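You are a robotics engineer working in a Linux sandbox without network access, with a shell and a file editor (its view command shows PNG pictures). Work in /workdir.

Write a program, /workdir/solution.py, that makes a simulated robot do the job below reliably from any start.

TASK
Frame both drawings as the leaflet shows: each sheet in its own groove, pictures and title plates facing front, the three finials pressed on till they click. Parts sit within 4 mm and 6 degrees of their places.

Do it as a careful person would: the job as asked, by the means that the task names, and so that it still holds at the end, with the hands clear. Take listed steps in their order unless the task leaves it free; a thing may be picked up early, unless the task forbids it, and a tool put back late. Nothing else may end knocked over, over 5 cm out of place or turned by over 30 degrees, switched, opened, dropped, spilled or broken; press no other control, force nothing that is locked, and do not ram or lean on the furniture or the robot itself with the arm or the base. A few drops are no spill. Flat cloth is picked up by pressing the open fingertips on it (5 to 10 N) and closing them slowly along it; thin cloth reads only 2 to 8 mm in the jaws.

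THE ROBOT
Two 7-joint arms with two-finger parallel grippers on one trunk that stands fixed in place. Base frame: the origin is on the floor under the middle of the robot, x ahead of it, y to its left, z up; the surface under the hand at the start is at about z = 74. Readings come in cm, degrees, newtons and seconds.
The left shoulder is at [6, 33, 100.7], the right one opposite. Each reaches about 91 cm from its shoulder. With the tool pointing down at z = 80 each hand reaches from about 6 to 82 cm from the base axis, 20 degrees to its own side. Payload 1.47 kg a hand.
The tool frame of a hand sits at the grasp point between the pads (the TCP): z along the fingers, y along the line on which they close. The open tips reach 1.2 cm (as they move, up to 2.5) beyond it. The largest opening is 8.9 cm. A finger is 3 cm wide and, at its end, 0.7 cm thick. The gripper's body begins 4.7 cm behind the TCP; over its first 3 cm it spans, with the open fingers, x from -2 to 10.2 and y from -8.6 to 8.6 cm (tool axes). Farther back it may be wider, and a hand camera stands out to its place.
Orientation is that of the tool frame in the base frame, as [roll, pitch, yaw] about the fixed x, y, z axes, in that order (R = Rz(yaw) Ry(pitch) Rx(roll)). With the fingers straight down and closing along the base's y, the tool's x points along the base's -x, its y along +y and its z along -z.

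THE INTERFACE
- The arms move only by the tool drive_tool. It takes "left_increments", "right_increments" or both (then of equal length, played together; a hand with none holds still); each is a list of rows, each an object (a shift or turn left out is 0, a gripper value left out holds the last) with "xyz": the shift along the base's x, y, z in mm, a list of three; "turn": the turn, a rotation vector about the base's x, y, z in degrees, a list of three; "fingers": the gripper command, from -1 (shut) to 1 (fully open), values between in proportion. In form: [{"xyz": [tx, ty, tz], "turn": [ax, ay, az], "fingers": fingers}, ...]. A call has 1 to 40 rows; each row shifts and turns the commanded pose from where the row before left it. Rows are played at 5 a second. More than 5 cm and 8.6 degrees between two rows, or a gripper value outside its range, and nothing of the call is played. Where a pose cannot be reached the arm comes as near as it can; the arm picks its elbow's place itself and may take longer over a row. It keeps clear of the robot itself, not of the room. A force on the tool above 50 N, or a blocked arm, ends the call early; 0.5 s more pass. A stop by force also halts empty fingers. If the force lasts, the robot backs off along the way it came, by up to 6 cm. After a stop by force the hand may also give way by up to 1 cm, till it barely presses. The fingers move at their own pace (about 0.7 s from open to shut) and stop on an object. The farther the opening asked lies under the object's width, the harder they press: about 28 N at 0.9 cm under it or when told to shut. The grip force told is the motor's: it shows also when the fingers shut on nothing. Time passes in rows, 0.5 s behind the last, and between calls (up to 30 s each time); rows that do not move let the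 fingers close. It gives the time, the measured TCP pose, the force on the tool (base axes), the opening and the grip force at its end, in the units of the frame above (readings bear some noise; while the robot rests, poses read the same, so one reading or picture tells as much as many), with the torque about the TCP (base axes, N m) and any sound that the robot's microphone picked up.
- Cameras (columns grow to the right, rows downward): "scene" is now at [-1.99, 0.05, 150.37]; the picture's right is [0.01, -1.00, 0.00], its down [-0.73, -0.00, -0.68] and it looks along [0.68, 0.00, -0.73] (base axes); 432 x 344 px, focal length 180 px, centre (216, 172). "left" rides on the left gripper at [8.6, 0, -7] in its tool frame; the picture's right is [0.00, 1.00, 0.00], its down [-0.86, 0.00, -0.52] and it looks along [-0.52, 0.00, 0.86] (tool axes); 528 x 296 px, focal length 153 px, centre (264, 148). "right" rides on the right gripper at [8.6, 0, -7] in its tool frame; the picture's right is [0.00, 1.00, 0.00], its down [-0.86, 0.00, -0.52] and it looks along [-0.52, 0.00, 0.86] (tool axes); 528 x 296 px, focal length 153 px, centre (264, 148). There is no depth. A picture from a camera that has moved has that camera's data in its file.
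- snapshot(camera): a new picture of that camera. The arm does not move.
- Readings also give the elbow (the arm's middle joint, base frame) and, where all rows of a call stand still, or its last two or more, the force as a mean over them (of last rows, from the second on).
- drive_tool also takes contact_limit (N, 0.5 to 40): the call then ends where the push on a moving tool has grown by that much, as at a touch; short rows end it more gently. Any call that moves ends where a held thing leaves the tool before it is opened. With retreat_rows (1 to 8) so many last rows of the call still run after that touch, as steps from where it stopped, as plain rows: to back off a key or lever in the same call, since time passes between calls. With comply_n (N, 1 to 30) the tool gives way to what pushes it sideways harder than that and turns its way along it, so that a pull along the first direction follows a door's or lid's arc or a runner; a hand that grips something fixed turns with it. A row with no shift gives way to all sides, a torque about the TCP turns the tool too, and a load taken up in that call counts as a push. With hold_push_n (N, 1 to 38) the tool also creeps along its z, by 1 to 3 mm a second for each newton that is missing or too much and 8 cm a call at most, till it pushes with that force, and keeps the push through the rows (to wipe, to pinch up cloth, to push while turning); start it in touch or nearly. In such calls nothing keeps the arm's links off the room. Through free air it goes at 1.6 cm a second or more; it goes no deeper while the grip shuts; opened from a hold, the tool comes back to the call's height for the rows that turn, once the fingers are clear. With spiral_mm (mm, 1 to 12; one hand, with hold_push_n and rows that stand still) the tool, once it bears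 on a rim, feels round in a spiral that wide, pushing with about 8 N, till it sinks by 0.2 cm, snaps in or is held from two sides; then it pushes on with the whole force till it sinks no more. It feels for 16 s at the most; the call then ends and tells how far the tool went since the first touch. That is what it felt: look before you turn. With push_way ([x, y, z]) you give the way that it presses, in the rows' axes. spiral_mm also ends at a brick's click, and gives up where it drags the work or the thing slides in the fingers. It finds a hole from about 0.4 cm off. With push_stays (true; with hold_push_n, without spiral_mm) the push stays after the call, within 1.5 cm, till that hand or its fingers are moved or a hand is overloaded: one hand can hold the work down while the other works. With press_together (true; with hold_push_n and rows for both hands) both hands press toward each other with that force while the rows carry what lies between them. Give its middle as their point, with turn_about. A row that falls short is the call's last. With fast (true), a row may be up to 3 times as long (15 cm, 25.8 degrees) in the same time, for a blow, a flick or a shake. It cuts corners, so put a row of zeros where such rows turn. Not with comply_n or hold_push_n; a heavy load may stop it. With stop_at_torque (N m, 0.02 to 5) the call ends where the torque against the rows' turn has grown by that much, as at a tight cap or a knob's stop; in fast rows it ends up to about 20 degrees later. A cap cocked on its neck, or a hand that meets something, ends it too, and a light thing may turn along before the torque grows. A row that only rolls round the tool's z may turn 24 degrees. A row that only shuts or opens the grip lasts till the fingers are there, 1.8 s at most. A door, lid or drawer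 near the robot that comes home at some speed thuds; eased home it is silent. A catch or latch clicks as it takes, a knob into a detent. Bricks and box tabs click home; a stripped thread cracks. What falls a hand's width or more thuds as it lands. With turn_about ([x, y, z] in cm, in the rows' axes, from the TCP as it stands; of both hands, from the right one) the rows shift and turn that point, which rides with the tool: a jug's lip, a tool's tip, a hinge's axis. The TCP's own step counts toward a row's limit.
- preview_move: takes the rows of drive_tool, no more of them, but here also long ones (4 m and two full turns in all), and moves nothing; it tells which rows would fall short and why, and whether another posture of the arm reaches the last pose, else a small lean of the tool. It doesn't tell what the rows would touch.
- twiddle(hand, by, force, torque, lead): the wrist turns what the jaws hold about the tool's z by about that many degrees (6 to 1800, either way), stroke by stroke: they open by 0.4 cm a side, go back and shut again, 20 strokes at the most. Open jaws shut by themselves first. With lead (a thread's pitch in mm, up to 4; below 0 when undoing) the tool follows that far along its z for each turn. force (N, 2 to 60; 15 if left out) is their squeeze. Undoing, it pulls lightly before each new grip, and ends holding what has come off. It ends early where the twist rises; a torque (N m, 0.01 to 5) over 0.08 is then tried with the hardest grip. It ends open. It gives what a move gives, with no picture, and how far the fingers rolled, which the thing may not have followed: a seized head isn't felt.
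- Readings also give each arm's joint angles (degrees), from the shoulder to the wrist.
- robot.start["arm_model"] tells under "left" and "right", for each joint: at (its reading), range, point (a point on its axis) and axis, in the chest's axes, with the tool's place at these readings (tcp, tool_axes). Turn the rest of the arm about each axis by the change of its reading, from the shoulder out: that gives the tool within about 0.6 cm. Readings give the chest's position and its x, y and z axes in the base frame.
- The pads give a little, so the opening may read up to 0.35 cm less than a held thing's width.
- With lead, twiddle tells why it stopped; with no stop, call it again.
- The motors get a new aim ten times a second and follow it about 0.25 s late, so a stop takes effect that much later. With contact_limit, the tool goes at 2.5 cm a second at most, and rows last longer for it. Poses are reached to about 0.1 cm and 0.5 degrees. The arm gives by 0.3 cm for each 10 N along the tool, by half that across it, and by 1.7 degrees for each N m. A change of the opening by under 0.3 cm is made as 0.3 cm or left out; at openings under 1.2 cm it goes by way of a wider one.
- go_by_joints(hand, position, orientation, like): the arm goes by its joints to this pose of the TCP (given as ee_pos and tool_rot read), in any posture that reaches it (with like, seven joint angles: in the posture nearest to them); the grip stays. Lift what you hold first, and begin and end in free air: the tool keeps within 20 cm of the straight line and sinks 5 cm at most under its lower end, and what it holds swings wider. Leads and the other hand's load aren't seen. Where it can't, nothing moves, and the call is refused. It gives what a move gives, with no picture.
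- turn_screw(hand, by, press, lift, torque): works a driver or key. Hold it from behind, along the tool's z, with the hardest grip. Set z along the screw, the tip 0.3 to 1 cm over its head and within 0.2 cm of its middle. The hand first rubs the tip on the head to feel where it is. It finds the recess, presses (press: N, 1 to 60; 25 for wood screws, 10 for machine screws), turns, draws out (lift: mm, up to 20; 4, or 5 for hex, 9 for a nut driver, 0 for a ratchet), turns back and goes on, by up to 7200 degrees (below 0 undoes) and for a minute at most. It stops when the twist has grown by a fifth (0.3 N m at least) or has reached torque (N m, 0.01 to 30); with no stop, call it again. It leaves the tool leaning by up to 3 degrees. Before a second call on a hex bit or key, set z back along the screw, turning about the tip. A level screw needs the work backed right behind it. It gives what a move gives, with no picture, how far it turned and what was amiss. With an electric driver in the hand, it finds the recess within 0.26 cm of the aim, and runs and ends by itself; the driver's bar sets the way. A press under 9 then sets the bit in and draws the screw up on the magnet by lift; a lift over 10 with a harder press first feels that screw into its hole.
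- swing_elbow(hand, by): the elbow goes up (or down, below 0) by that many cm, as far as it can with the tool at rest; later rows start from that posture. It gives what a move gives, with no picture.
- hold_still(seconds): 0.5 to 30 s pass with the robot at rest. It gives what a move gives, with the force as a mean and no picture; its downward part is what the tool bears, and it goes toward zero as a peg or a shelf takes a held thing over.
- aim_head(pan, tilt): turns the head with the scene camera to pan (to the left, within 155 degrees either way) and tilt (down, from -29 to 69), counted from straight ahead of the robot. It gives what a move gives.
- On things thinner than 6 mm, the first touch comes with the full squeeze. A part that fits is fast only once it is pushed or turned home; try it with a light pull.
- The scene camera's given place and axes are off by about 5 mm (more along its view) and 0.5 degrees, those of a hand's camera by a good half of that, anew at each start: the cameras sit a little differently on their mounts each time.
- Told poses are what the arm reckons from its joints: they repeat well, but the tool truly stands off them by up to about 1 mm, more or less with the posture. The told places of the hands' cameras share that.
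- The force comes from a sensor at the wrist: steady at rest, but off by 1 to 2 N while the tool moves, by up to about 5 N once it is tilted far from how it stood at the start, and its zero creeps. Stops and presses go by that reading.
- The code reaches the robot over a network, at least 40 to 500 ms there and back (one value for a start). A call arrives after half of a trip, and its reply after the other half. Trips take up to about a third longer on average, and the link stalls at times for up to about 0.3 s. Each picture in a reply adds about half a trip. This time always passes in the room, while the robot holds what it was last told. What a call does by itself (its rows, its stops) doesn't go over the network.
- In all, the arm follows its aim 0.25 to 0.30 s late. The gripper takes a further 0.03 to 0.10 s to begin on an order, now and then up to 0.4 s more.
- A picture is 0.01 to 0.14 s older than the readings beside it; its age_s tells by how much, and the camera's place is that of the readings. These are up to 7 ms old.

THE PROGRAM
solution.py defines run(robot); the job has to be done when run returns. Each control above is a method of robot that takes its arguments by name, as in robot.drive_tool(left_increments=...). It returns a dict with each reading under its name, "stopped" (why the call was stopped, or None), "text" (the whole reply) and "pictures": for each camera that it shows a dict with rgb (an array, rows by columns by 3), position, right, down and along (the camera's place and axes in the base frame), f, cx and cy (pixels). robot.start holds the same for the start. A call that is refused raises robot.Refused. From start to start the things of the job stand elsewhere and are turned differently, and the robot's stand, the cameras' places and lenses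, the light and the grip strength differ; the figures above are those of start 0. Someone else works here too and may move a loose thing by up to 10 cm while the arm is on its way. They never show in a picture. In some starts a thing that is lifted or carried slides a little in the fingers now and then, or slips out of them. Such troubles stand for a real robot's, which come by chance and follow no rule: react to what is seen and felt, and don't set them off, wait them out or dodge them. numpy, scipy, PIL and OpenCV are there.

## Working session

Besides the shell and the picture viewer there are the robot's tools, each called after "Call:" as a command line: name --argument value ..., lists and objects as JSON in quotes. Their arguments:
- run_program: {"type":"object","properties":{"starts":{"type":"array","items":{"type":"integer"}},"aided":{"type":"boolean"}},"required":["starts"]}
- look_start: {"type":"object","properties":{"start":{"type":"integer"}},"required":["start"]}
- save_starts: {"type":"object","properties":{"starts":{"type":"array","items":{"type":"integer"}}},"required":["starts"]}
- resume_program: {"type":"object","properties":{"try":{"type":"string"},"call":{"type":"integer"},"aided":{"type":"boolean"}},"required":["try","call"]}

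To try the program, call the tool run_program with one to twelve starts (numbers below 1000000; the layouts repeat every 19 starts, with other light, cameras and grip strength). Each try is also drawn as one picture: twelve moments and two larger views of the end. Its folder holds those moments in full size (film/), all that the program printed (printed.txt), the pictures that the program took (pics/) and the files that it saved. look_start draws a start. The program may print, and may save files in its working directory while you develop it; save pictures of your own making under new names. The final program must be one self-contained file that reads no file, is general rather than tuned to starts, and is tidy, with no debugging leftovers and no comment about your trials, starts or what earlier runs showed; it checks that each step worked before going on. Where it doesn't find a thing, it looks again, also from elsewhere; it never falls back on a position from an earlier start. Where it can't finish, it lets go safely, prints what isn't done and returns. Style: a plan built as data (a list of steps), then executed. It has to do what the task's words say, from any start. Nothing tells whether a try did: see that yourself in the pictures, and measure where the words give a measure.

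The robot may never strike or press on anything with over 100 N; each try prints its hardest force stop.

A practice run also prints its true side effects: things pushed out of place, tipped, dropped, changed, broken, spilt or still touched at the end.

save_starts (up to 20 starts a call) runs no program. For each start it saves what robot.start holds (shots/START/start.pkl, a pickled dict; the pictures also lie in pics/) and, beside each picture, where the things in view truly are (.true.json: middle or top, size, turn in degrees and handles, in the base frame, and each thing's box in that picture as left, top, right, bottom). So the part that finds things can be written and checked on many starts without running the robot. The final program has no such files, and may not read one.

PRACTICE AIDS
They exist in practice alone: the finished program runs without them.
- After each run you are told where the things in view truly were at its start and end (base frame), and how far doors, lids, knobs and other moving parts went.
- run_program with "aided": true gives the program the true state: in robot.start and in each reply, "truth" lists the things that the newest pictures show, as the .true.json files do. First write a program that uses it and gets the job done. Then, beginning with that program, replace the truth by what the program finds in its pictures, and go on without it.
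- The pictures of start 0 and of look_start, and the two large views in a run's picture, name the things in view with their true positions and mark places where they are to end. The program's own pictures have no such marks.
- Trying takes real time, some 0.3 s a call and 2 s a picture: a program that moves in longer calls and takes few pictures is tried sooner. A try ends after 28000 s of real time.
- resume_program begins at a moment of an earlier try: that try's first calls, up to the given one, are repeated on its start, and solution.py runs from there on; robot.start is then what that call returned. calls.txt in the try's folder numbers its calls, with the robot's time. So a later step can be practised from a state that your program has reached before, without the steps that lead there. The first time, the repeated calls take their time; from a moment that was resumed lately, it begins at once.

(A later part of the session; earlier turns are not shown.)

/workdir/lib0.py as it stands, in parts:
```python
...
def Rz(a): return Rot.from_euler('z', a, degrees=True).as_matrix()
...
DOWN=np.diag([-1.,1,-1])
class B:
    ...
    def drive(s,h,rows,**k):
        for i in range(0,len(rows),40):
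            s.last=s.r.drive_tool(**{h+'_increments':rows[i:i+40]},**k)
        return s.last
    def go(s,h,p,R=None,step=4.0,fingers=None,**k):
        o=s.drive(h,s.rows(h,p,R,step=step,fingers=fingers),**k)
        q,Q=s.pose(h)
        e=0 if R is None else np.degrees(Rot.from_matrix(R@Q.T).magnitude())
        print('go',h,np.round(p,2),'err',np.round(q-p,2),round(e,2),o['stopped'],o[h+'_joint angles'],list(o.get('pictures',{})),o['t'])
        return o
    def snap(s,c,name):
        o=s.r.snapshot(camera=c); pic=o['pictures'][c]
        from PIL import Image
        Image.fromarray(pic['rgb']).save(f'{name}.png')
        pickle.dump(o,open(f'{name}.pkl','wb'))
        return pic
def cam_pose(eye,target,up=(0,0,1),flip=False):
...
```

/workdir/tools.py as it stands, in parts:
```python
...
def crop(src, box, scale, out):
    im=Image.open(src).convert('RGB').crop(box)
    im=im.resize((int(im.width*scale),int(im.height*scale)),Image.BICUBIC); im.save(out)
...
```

View /workdir/tmp/a.png

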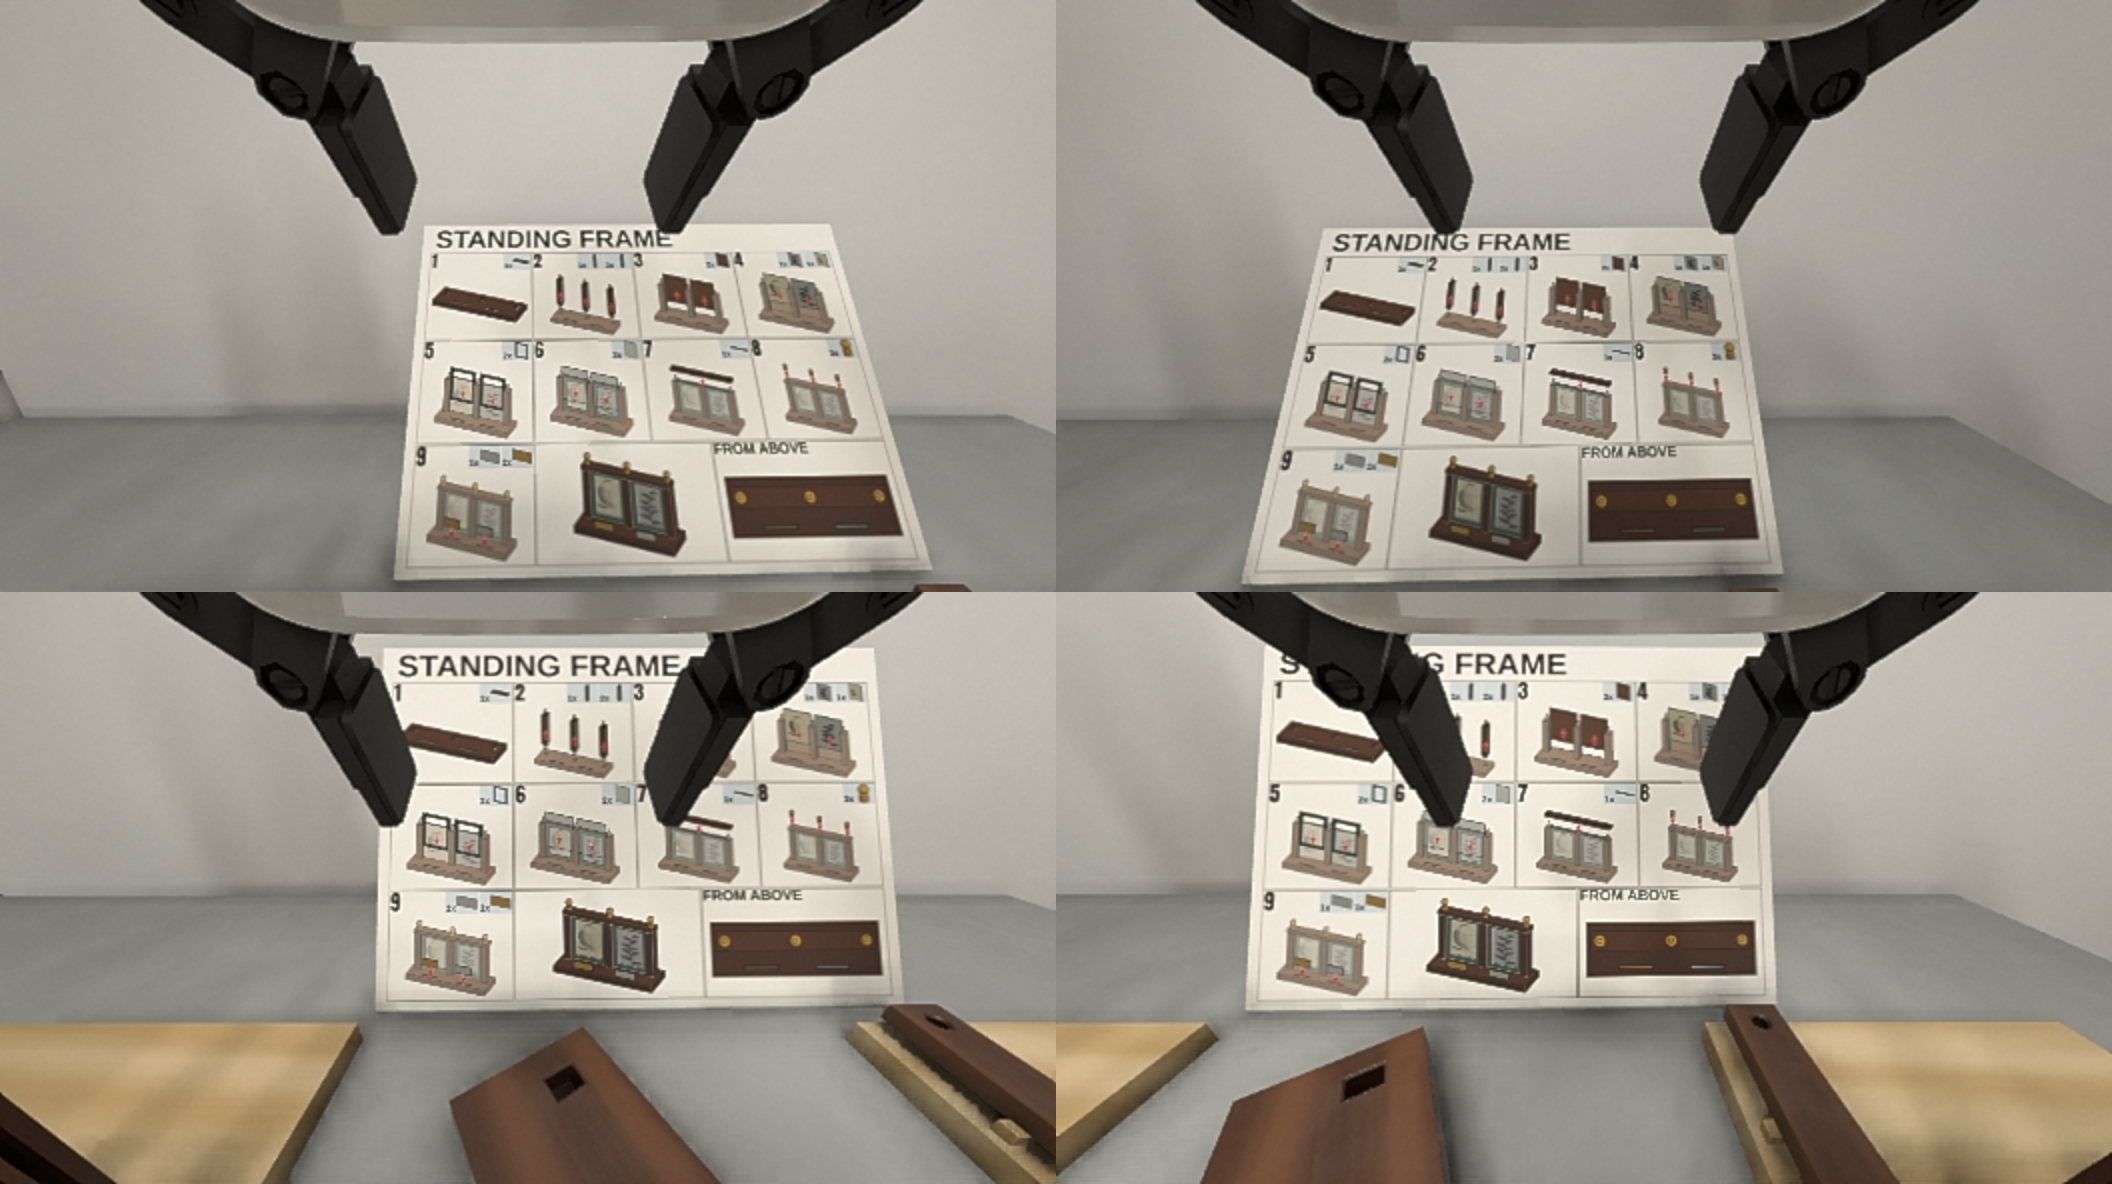

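```bash
cd /workdir; cat lib0.py > solution.py; cat >> solution.py <<'E'
def run(robot):
    b=B(robot)
    b.go('right',[40,-40,112],DOWN)
    b.go('left',[45,30,112],DOWN)
    b.snap('scene','scene')
    def look(h,name,e,t,up=(0,0,1)):
        p,R=cam_pose(np.array(e,float),t,up)
        b.go(h,p,R)
        b.snap(h,name)
    T=robot.start['truth']
    print(T)
    look('left','L0',[66,30,112],[67,30,75],(1,0,0))
    look('left','L1',[64,29,104],[69,29,90],(1,0,0))
    look('left','L2',[64,23.2,104],[69,23.2,90],(1,0,0))
    look('left','L3',[58,26,104],[69,26,90],(1,0,0))
    b.go('left',[45,22,104],DOWN)
    look('left','L4',[50,22,92],[61,26,77])
    b.go('left',[50,15,104],DOWN)
    b.go('left',[63,10,104],DOWN)
    look('left','L5',[58,3,92],[65,1.5,76.4])
    b.go('left',[63,10,108],DOWN)
    b.go('left',[45,40,112],DOWN)
    look('right','R0',[66,-26,112],[67,-26,75],(1,0,0))
    look('right','R1',[64,-23,104],[69,-23,90],(1,0,0))
    b.go('right',[55,-14,104],DOWN)
    look('right','R2',[48,-14,92],[57,-17,77])
    b.go('right',[55,-14,104],DOWN)
E
```

```text
(no output)
```

Call:
run_program --starts '[6]' --aided true

```text
start 6: the program ran to its end; ended at 38 s after 28 calls; force stops 0; side effects: none; picture: runs/004_start6/film.png
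truly, at the start (base frame, cm): frame plinth middle [65.2, 1.5, 75.2], turned -150.0 degrees; end post middle [69.0, 29.0, 82.9], turned -90.0 degrees; middle post middle [69.0, 23.2, 82.9], turned -90.0 degrees; end post middle [69.0, -23.0, 82.9], turned 90.0 degrees; glazing pane middle [65.5, 39.0, 81.1], turned -90.0 degrees; window mount middle [60.8, 39.0, 81.2], turned -90.0 degrees; pot study middle [56.5, 39.0, 81.1], turned -90.0 degrees; backing board middle [70.0, 39.0, 81.1], turned -90.0 degrees; gold title plate middle [56.5, 29.0, 76.4], turned -90.0 degrees; glazing pane middle [65.5, -33.0, 81.1], turned -90.0 degrees; window mount middle [60.8, -33.0, 81.2], turned -90.0 degrees; leaf study middle [56.5, -33.0, 81.1], turned -90.0 degrees; backing board middle [70.0, -33.0, 81.1], turned -90.0 degrees; silver title plate middle [56.5, -23.0, 76.4], turned -90.0 degrees; top rail middle [67.0, -17.1, 77.2], turned 0.0 degrees; finial middle [60.1, 28.1, 76.7], turned 89.0 degrees
truly, at the end (base frame, cm): frame plinth middle [65.2, 1.5, 75.2], turned -150.0 degrees; end post middle [69.0, 29.0, 82.9], turned -90.0 degrees; middle post middle [69.0, 23.2, 82.9], turned -90.0 degrees; end post middle [69.0, -23.0, 82.9], turned 90.0 degrees; glazing pane middle [65.5, 39.0, 81.1], turned -90.0 degrees; window mount middle [60.8, 39.0, 81.2], turned -90.0 degrees; pot study middle [56.5, 39.0, 81.1], turned -90.0 degrees; backing board middle [70.0, 39.0, 81.1], turned -90.0 degrees; gold title plate middle [56.5, 29.0, 76.4], turned -90.0 degrees; glazing pane middle [65.5, -33.0, 81.1], turned -90.0 degrees; window mount middle [60.8, -33.0, 81.2], turned -90.0 degrees; leaf study middle [56.5, -33.0, 81.1], turned -90.0 degrees; backing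 board middle [70.0, -33.0, 81.1], turned -90.0 degrees; silver title plate middle [56.5, -23.0, 76.4], turned -90.0 degrees; top rail middle [67.0, -17.1, 77.2], turned 0.0 degrees; finial middle [60.1, 28.1, 76.7], turned 89.0 degrees
10.8, 0.3, 13.5], 'yaw': -90.0, 'tilt': 0, 'foot_top_z': [74.4, 87.9]}, {'name': 'backing board', 'centre': [70.0, -33.0, 81.1], 'size': [10.8, 0.3, 13.5], 'yaw': -90.0, 'tilt': 0, 'foot_top_z': [74.4, 87.9]}, {'name': 'silver title plate', 'centre': [56.5, -23.0, 76.4], 'size': [5.6, 0.3, 2.8], 'yaw': -90.0, 'tilt': 0, 'foot_top_z': [75.0, 77.8]}, {'name': 'top rail', 'centre': [67.0, -17.1, 77.2], 'size': [27.2, 3.2, 1.2], 'yaw': 0.0, 'tilt': 0, 'foot_top_z': [76.6, 77.8]}, {'name': 'finial', 'centre': [60.1, 28.1, 76.7], 'size': [2.0, 2.0, 3.0], 'yaw': 89.0, 'tilt': 85, 'foot_top_z': [75.3, 78.1]}]
go left [ 70.02  30.   101.67] err [-7.91  0.02  3.24] 9.69 None [172.5, -57.2, -123.8, 21.0, -42.7, 129.2, -166.3] [] 6.6
go left [71.04 29.   95.43] err [-3.97  0.4   3.92] 3.13 None [174.3, -62.3, -127.4, 20.4, -43.3, 118.6, -167.8] [] 8.2
go left [71.04 23.2  95.43] err [-3.27  4.82  3.01] 2.13 None [174.1, -62.0, -128.0, 23.6, -42.1, 115.5, -165.9] [] 9.5
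go left [67.39 26.   98.1 ] err [-0.02  0.    0.04] 0.37 None [135.9, -55.3, -94.7, 82.3, -59.1, 84.6, -143.0] [] 11.6
go left [ 45  22 104] err [-0.05  0.09  0.01] 0.2 None [104.4, -50.1, -61.1, 116.6, -42.3, 92.5, -127.0] [] 13.9
go left [58.81 25.2  86.07] err [ 0.07 -0.04 -0.  ] 0.34 None [123.6, -51.5, -99.3, 112.1, -62.1, 66.9, -111.6] [] 15.8
go left [ 50  15 104] err [-0.01  0.05  0.06] 0.36 None [125.2, -43.9, -75.6, 102.8, -42.5, 90.6, -125.6] [] 18.0
go left [ 63  10 104] err [-0.06 -0.04 -0.08] 0.37 None [164.4, -50.8, -102.5, 61.4, -49.6, 99.0, -135.5] [] 19.5
go left [65.58  1.38 84.07] err [-0.47  2.1   4.42] 3.57 None [175.4, -77.5, -88.3, 54.0, -77.7, 102.1, -138.2] [] 21.5
go left [ 63  10 108] err [-0.06  0.05 -0.03] 0.1 None [170.3, -59.9, -82.2, 49.3, -70.4, 114.5, -134.1] [] 23.7
go left [ 45  40 112] err [0.   0.03 0.1 ] 0.25 None [106.1, -73.1, -45.4, 100.4, -59.2, 127.2, -136.0] [] 26.2
go right [ 70.02 -26.   101.67] err [-8.34 -3.85  2.91] 8.39 None [171.9, -56.4, -126.3, 23.3, -39.7, 129.0, -165.6] [] 28.8
go right [ 71.04 -23.    95.43] err [-6.46 -4.59  5.92] 6.43 None [173.8, -59.0, -127.6, 24.3, -39.7, 122.0, -164.3] [] 30.3
go right [ 55 -14 104] err [ 0.05 -0.11  0.06] 0.37 None [137.7, -33.1, -95.8, 91.5, -32.9, 85.8, -136.6] [] 33.3
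go right [ 56.29 -16.76  85.18] err [-0.08  0.01 -0.03] 0.23 None [140.1, -39.4, -112.5, 110.9, -44.0, 59.5, -114.1] [] 35.0
go right [ 55 -14 104] err [ 0.09  0.   -0.08] 0.77 None [136.6, -32.8, -95.2, 92.7, -32.8, 84.2, -136.0] [] 37.8
```

```bash
cd /workdir; cat > mont.py <<'E'
import sys
from PIL import Image, ImageDraw
# usage: mont.py out cols scale file[:box[:rot]] ...
out,cols,sc=sys.argv[1],int(sys.argv[2]),float(sys.argv[3])
ims=[]
for a in sys.argv[4:]:
    p=a.split(':'); im=Image.open(p[0]).convert('RGB')
    if len(p)>1 and p[1]: im=im.crop(tuple(map(int,p[1].split(','))))
    if len(p)>2: im=im.rotate(int(p[2]),expand=True)
    im=im.resize((int(im.width*sc),int(im.height*sc)),Image.BICUBIC)
    ImageDraw.Draw(im).text((4,4),p[0].split('/')[-1],fill='red'); ims.append(im)
w=max(i.width for i in ims);h=max(i.height for i in ims)
W=Image.new('RGB',(cols*w,-(-len(ims)//cols)*h))
for i,im in enumerate(ims): W.paste(im,((i%cols)*w,(i//cols)*h))
W.save(out)
E
d=runs/004_start6; python3 mont.py tmp/a.png 2 3.2 $d/L1.png:120,20,420,220 $d/L3.png:120,20,420,220 $d/L4.png:120,20,420,220 $d/L5.png:120,20,420,220; python3 mont.py tmp/b.png 2 3.2 $d/L0.png:120,20,420,220 $d/R0.png:120,20,420,220 $d/R1.png:120,20,420,220 $d/R2.png:120,20,420,220
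```

```text
(no output)
```

View /workdir/tmp/a.png

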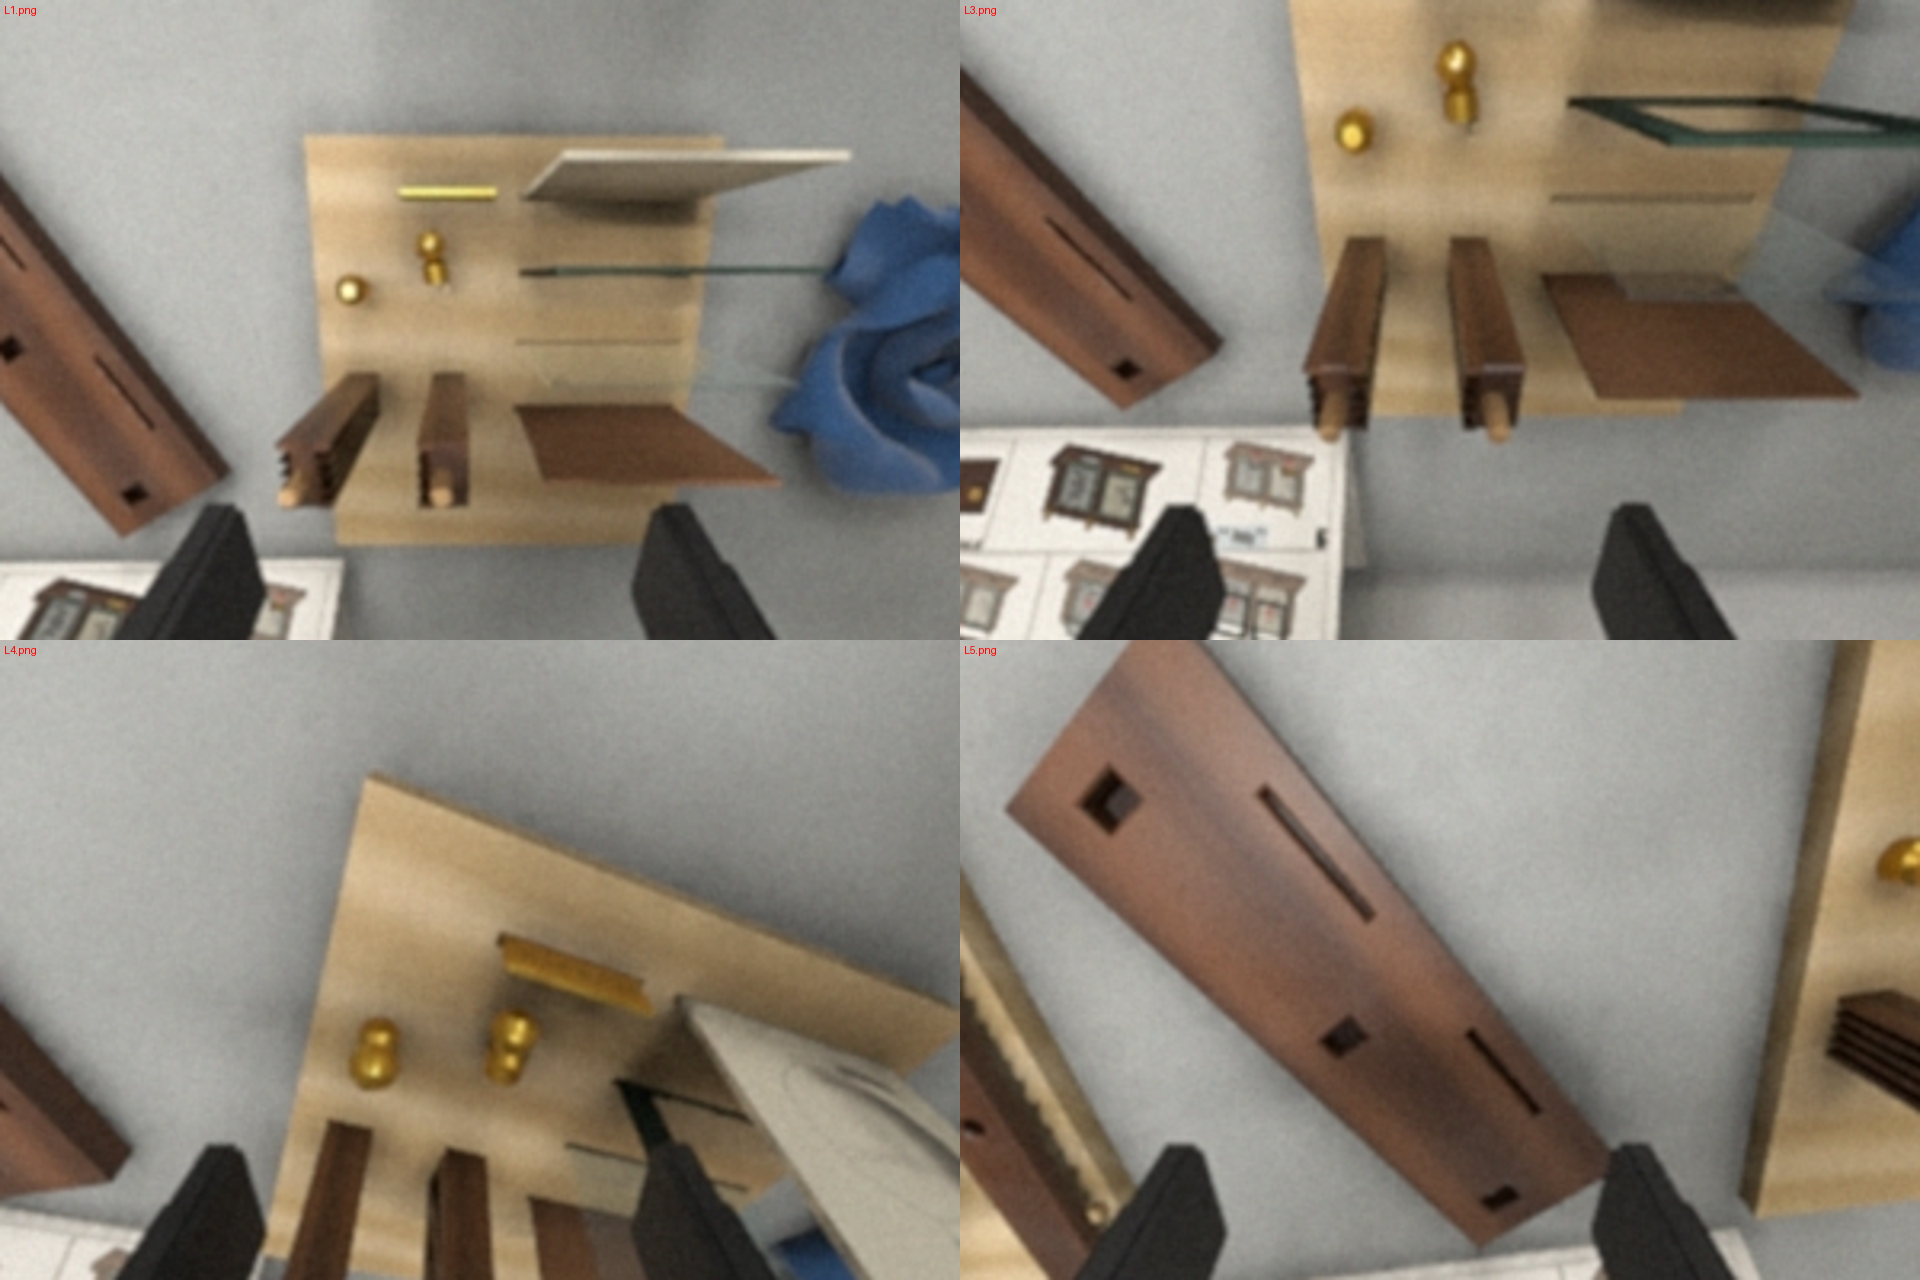

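View /workdir/tmp/b.png

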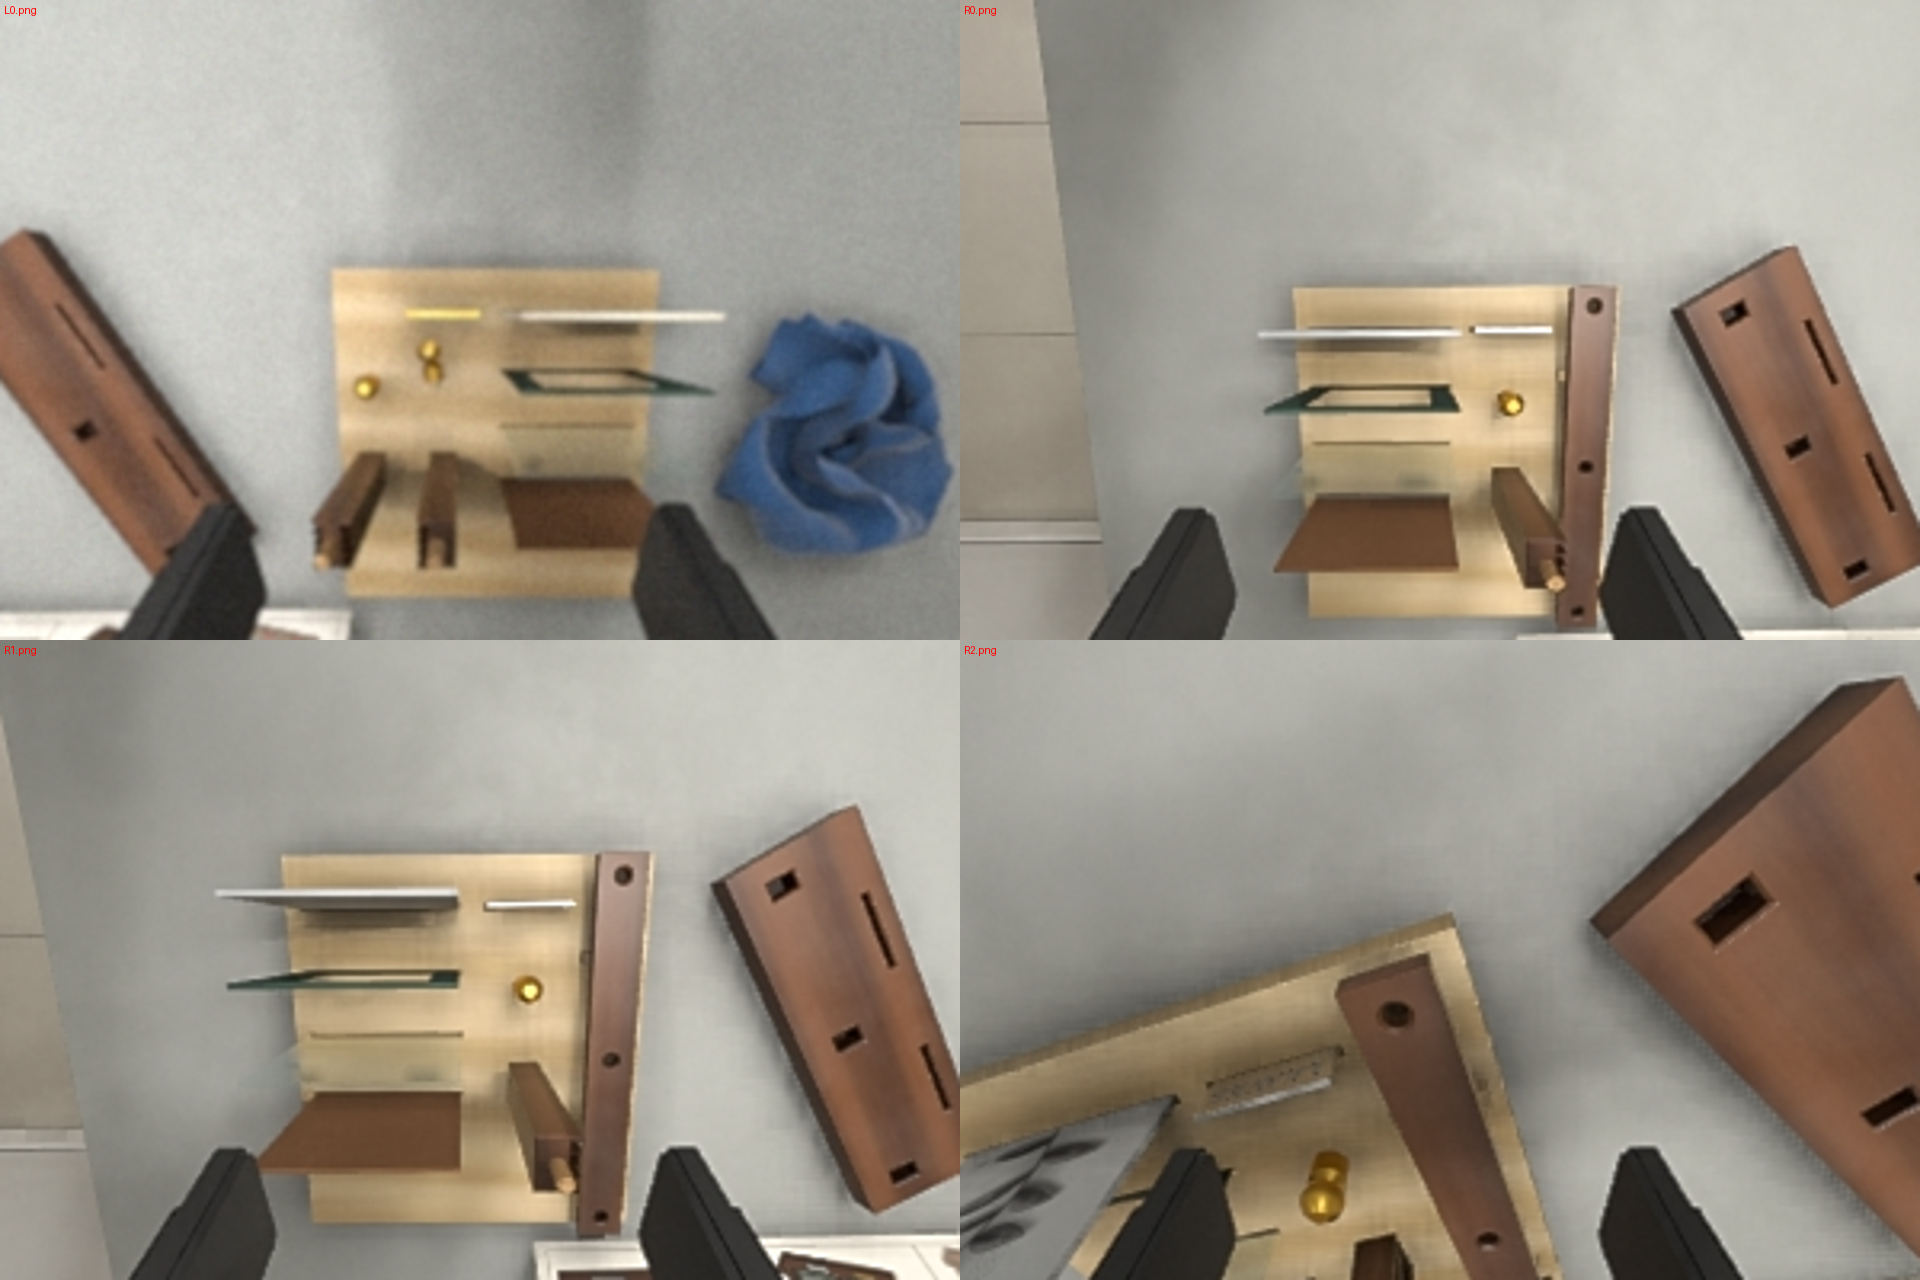

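```bash
cd /workdir; cat > kin.py <<'E'
import numpy as np
from scipy.spatial.transform import Rotation as Rot
def rodr(a,t):
    K=np.array([[0,-a[2],a[1]],[a[2],0,-a[0]],[-a[1],a[0],0]])
    return np.eye(3)+np.sin(t)*K+(1-np.cos(t))*K@K
class Kin:
    def __init__(s,start,h):
        m=start['arm_model'][h]; C=np.array(start['chest axes']).T; c=np.array(start['chest position'])
        s.q0=np.array(m['at']); s.lim=np.array(m['range'])
        s.P=np.array(m['point'])@C.T+c; A=np.array(m['axis'])@C.T; s.A=A/np.linalg.norm(A,axis=1)[:,None]
        s.p=C@np.array(m['tcp'])+c; s.R=Rot.from_matrix(C@np.array(m['tool_axes']).T).as_matrix()
    def fk(s,q):
        R=np.eye(3);t=np.zeros(3);P=[];A=[]
        for i in range(7):
            P.append(R@s.P[i]+t);A.append(R@s.A[i])
            Q=rodr(s.A[i],np.radians(q[i]-s.q0[i]))
            t=t+R@(s.P[i]-Q@s.P[i]); R=R@Q
        return R@s.p+t,R@s.R,np.array(P),np.array(A)
E
python3 - <<'E'
import pickle,numpy as np,glob
from kin import *
np.set_printoptions(precision=2,suppress=True)
st=pickle.load(open('shots/6/start.pkl','rb'))
for h in('left','right'):
    k=Kin(st,h)
    p,R,P,A=k.fk(np.zeros(7)); print(h,p,'\n',R,'\n',P,'\n',A)
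for f in sorted(glob.glob('runs/004_start6/[LR]*.pkl')):
    o=pickle.load(open(f,'rb')); h='left' if '/L' in f else 'right'
    p,R,_,_=Kin(st,h).fk(o[h+'_joint angles'])
    Rt=Rot.from_euler('xyz',o[h+'_tool_rot'],degrees=True).as_matrix()
    pic=o['pictures'][h]
    print(f,p-o[h+'_ee_pos'],Rt.T@(pic['position']-o[h+'_ee_pos']),(Rt.T@pic['along']*100),(Rt.T@pic['right']*100))
print(o.keys()); print(o['text']); print(len(o['truth']))
E
```

```text
left [ -4.14  33.   188.91] 
 [[-1.  0. -0.]
 [-0. -1.  0.]
 [-0.  0.  1.]] 
 [[  5.97  33.   100.69]
 [  5.97  33.   100.69]
 [  5.97  33.   129.99]
 [ 11.21  33.   129.99]
 [  3.47  33.   164.24]
 [  3.47  33.   164.24]
 [ -4.14  33.   173.93]] 
 [[ 0.  0. -1.]
 [-0.  1.  0.]
 [-0. -0. -1.]
 [-0.  1.  0.]
 [-0. -0. -1.]
 [-0.  1. -0.]
 [ 0. -0. -1.]]
right [ -4.1  -33.   188.92] 
 [[-1.  0. -0.]
 [-0. -1.  0.]
 [-0.  0.  1.]] 
 [[  5.99 -33.   100.69]
 [  5.99 -33.   100.69]
 [  5.99 -33.   129.99]
 [ 11.24 -32.99 129.99]
 [  3.5  -32.99 164.25]
 [  3.5  -32.99 164.25]
 [ -4.1  -33.   173.94]] 
 [[ 0.  0.  1.]
 [-0.  1.  0.]
 [-0.  0.  1.]
 [-0.  1. -0.]
 [-0.  0.  1.]
 [-0.  1. -0.]
 [-0.  0.  1.]]Traceback (most recent call last):
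  File "<stdin>", line 10, in <module>
KeyError: 'left_joint angles'
```

```bash
cd /workdir; python3 - <<'E'
import pickle,numpy as np,glob
o=pickle.load(open('runs/004_start6/L1.pkl','rb'))
print(o.keys()); print(o['text']); print({k:v for k,v in o['pictures']['left'].items() if k!='rgb'})
print([t['name'] for t in o['truth']])
names={}
for f in sorted(glob.glob('runs/00[34]_start6/*.pkl')):
    o=pickle.load(open(f,'rb'))
    for t in o['truth']: names[t['name']]=t
for k in names:
    if 'board' in k or 'leaf' in k or 'cloth' in k or 'table' in k: print(names[k])
print(list(names))
E
```

```text
dict_keys(['stopped', 'text', 'taken', 'truth', 'pictures'])
taken
{'position': array([ 60.41,  29.52, 108.14]), 'right': array([-0.0019,  1.    , -0.0021]), 'down': array([0.9584, 0.0024, 0.2857]), 'along': array([ 0.2857, -0.0015, -0.9584]), 'f': 152.6, 'cx': 264.0, 'cy': 148.0, 'age_s': 0.039}
['frame plinth', 'end post', 'middle post', 'end post', 'glazing pane', 'window mount', 'pot study', 'backing board', 'gold title plate', 'glazing pane', 'window mount', 'leaf study', 'backing board', 'silver title plate', 'top rail', 'finial']
{'name': 'backing board', 'centre': [70.0, -33.0, 81.1], 'size': [10.8, 0.3, 13.5], 'yaw': -90.0, 'tilt': 0, 'foot_top_z': [74.4, 87.9]}
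{'name': 'leaf study', 'centre': [56.5, -33.0, 81.1], 'size': [10.8, 0.3, 13.5], 'yaw': -90.0, 'tilt': 0, 'foot_top_z': [74.4, 87.9]}
['frame plinth', 'end post', 'middle post', 'glazing pane', 'window mount', 'pot study', 'backing board', 'gold title plate', 'leaf study', 'silver title plate', 'top rail', 'finial']
```

```bash
cd /workdir; cat >> lib0.py <<'E'
def down(psi): return Rz(psi+180)@DOWN
def eul(R): return Rot.from_matrix(R).as_euler('xyz',degrees=True).tolist()
def joints(b,h,p,psi,R=None):
    sg=1 if h=='right' else -1
    az=sg*np.degrees(np.arctan2(p[1]+sg*33,p[0]-6))
    q7=(az-sg*psi+180)%360-180
    b.last=b.r.go_by_joints(hand=h,position=list(map(float,p)),orientation=eul(down(psi) if R is None else R),like=[az,0,0,100,0,80,q7])
    print('joints',h,b.last[h+'_ee_pos'],b.last[h+'_joint angles'],b.last['t'])
def grip(b,h,cm,n=1):
    o=b.drive(h,[{'fingers':max(-1,min(1,cm/8.9*2-1))}]*n)
    print('grip',cm,o[h+'_opening'],o[h+'_gripper_force'],o[h+'_contact_force'],o['t'])
    return o
def frame(z,x):
    z=np.array(z,float);z/=np.linalg.norm(z);x=np.array(x,float);x-=z*(x@z);x/=np.linalg.norm(x)
    return np.array([x,np.cross(z,x),z]).T
def snap2(b,c,name):
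    o=b.r.snapshot(camera=c); pic=o['pictures'][c]
    from PIL import Image
    Image.fromarray(pic['rgb']).save(f'{name}.png')
    pickle.dump({'pic':pic,'last':{k:v for k,v in b.last.items() if k!='pictures'},'truth':o.get('truth')},open(f'{name}.pkl','wb'))
    return o
B.snap=snap2
E
cat lib0.py > solution.py; cat >> solution.py <<'E'
def run(robot):
    b=B(robot)
    joints(b,'right',[42,-30,108],0)
    joints(b,'left',[45,30,108],0)
    b.snap('scene','scene')
    b.go('left',[57.5,23.2,100],down(0)); b.snap('left','A0')
    b.go('left',[57.5,23.2,91],down(0)); b.snap('left','A1')
    b.go('left',[57.5,23.2,89],down(0)); b.snap('left','A2')
    b.go('left',[55.4,23.2,89.5],down(0)); b.snap('left','A3')
    b.go('left',[57.5,23.2,98],down(0))
    b.go('left',[64,29,98],down(90)); grip(b,'left',5); b.snap('left','A4')
    b.go('left',[64,29,87.5],down(90),step=2); b.snap('left','A5')
    grip(b,'left',0); b.snap('left','A6')
    o=b.go('left',[64,29,91],down(90),step=1); print(o['text'])
    b.go('left',[64,29,106],down(90)); b.snap('left','A7')
    b.go('left',[45,10,106],down(90)); b.snap('scene','scene2')
    R=frame([0,1,0],[0,0,1])
    b.go('right',[45,-15,95],down(0))
    b.go('right',[45,-10,88],R); b.snap('right','B0')
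    b.go('right',[45,-2,90],R); b.snap('right','B1')
    b.go('right',[45,8,86.5],R); b.snap('right','B2')
    b.go('right',[45,10.5,86],R); b.snap('right','B3')
    b.go('left',[45,10,106],down(0)); b.snap('right','B4')
    b.go('right',[45,-2,90],R); b.snap('right','B5')
    b.go('right',[45,-8,104],R); b.snap('right','B6')
    b.go('left',[45,10,106],down(90)); b.snap('right','B7')
E
```

```text
(no output)
```

Call:
run_program --starts '[2]' --aided true

```text
start 2: the program ran to its end; ended at 54 s after 41 calls; force stops 0; side effects: fr post0 is still touched; picture: runs/005_start2/film.png
truly, at the start (base frame, cm): frame plinth middle [57.7, -1.2, 75.2], turned -174.0 degrees; end post middle [64.0, 29.0, 82.9], turned -90.0 degrees; middle post middle [64.0, 23.2, 82.9], turned -90.0 degrees; end post middle [64.0, -23.0, 82.9], turned 90.0 degrees; glazing pane middle [60.5, 39.0, 81.1], turned -90.0 degrees; window mount middle [55.8, 39.0, 81.2], turned -90.0 degrees; pot study middle [51.5, 39.0, 81.1], turned -90.0 degrees; backing board middle [65.0, 39.0, 81.1], turned -90.0 degrees; gold title plate middle [51.5, 29.0, 76.4], turned -90.0 degrees; glazing pane middle [60.5, -33.0, 81.1], turned -90.0 degrees; window mount middle [55.8, -33.0, 81.2], turned -90.0 degrees; leaf study middle [51.5, -33.0, 81.1], turned -90.0 degrees; backing board middle [65.0, -33.0, 81.1], turned -90.0 degrees; silver title plate middle [51.5, -23.0, 76.4], turned -90.0 degrees; top rail middle [62.0, -17.1, 77.2], turned 0.0 degrees; finial middle [57.0, 29.0, 77.3], turned -90.0 degrees
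truly, at the end (base frame, cm): frame plinth middle [57.7, -1.2, 75.2], turned -174.0 degrees; end post middle [45.0, 9.9, 101.5], turned -90.0 degrees; middle post middle [64.0, 23.2, 82.9], turned -90.0 degrees; glazing pane middle [60.5, 39.0, 81.1], turned -90.0 degrees; window mount middle [55.8, 39.0, 81.2], turned -90.0 degrees; pot study middle [51.5, 39.0, 81.1], turned -90.0 degrees; backing board middle [65.0, 39.0, 81.1], turned -90.0 degrees; gold title plate middle [51.5, 29.0, 76.4], turned -90.0 degrees; glazing pane middle [60.5, -33.0, 81.1], turned -90.0 degrees; window mount middle [55.8, -33.0, 81.2], turned -90.0 degrees; leaf study middle [51.5, -33.0, 81.1], turned -90.0 degrees; silver title plate middle [51.5, -23.0, 76.4], turned -90.0 degrees; top rail middle [62.0, -17.1, 77.2], turned 0.0 degrees; finial middle [57.0, 29.0, 77.3], turned -90.0 degrees; finial middle [57.0, 23.2, 77.3], turned -90.0 degrees; right frame board middle [62.0, -27.0, 75.3], turned -90.0 degrees
4.6, 115.6, -1.6, 53.6, 12.4] [] 13.2
go left [57.5 23.2 98. ] err [-0.04  0.03  0.05] 0.52 None [6.6, 9.9, 4.4, 102.6, -0.7, 67.7, 11.8] [] 14.8
go left [64 29 98] err [ 0.   -0.06  0.11] 0.22 None [9.8, 21.5, -7.1, 86.7, 2.6, 72.0, 92.1] [] 18.0
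grip 5 5.0 0.1 [0.0, 0.0, 0.1] 19.3
go left [64.  29.  87.5] err [-0.02  0.    0.03] 0.25 None [9.8, 26.5, -6.9, 97.1, 3.6, 56.8, 91.9] [] 21.4
grip 0 3.0 28.5 [0.3, -0.2, 0.0] 22.8
go left [64 29 91] err [0.01 0.02 0.03] 0.32 None [9.9, 24.3, -7.1, 94.5, 3.2, 61.5, 91.6] [] 24.6
t: 24.6
left_ee_pos: [64.01, 29.02, 91.03]
left_tool_rot: [-180.0, -0.1, 89.7]
left_contact_force: [0.0, 0.2, -0.9]
left_torque: [-0.03, 0.03, 0.0]
left_opening: 3.0
left_gripper_force: 28.2
left_joint angles: [9.9, 24.3, -7.1, 94.5, 3.2, 61.5, 91.6]
left_elbow: [22.61, 30.7, 125.29]
right_ee_pos: [42.0, -29.98, 108.0]
right_tool_rot: [-179.8, -0.2, 0.0]
right_contact_force: [-0.2, -0.1, -0.1]
right_torque: [0.01, -0.05, 0.0]
right_opening: 8.87
right_gripper_force: 0.2
right_joint angles: [6.2, -22.9, -1.2, 120.9, -0.3, 81.8, 5.1]
right_elbow: [-0.5, -33.79, 129.69]
left joints allow a turn about the tool's z of: [300.0, -90.0]
chest position: [-0.0, -0.0, 100.72]
chest axes: [[1.0, 0.0, 0.0], [0.0, 1.0, 0.0], [0.0, 0.0, 1.0]]
head pan, tilt: [-1.1, 49.4]
go left [ 64  29 106] err [ 0.   -0.02 -0.05] 0.22 None [9.7, 21.9, -7.7, 73.3, 2.8, 85.0, 92.5] [] 26.8
go left [ 45  10 106] err [0.07 0.01 0.01] 0.22 None [25.8, -5.3, 4.5, 107.5, 0.3, 77.6, 120.3] [] 30.0
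go right [ 45 -15  95] err [ 0.   -0.09  0.02] 0.3 None [12.7, -6.6, 11.7, 126.9, 1.4, 59.7, 23.8] [] 33.0
go right [ 45 -10  88] err [ 0.05  0.14 -0.12] 0.22 None [25.9, 29.5, -29.4, 134.2, 94.4, 103.1, -160.2] [] 37.6
go right [45 -2 90] err [-0.08 -0.02  0.04] 0.28 None [32.5, 24.6, -23.5, 134.8, 103.6, 94.3, -156.2] [] 39.2
go right [45.   8.  86.5] err [ 0.09 -0.05  0.02] 0.28 None [37.8, 33.2, -14.4, 126.6, 116.8, 87.8, -158.0] [] 41.6
go right [45.  10.5 86. ] err [-0.07  0.04  0.  ] 0.22 None [40.6, 35.2, -13.9, 124.2, 120.1, 86.4, -157.7] [] 43.5
go left [ 45  10 106] err [-0.01  0.07  0.  ] 0.37 None [28.0, -5.1, 2.4, 107.3, 0.1, 78.0, 30.1] [] 46.9
go right [45 -2 90] err [-0.04  0.    0.04] 0.45 None [31.2, 24.6, -22.2, 134.6, 103.4, 94.2, -155.8] [] 48.8
go right [ 45  -8 104] err [ 0.02 -0.01 -0.03] 0.3 None [27.7, 0.1, -27.2, 138.0, 90.4, 89.7, -138.2] [] 50.6
go left [ 45  10 106] err [-0.03 -0.07  0.03] 0.37 None [23.7, -5.5, 6.5, 107.7, 0.8, 77.4, 120.1] [] 54.0
```

```bash
cd /workdir; d=runs/005_start2; python3 mont.py tmp/a.png 3 3.2 $d/A2.png:164,0,364,180 $d/A3.png:164,0,364,180 $d/A7.png:164,100,364,280  $d/B3.png:164,0,364,180 $d/B4.png:164,0,364,180 $d/A5.png:164,100,364,280; python3 mont.py tmp/b.png 2 3 $d/B6.png:114,0,414,200:180 $d/B7.png:114,0,414,200:180 
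```

```text
(no output)
```

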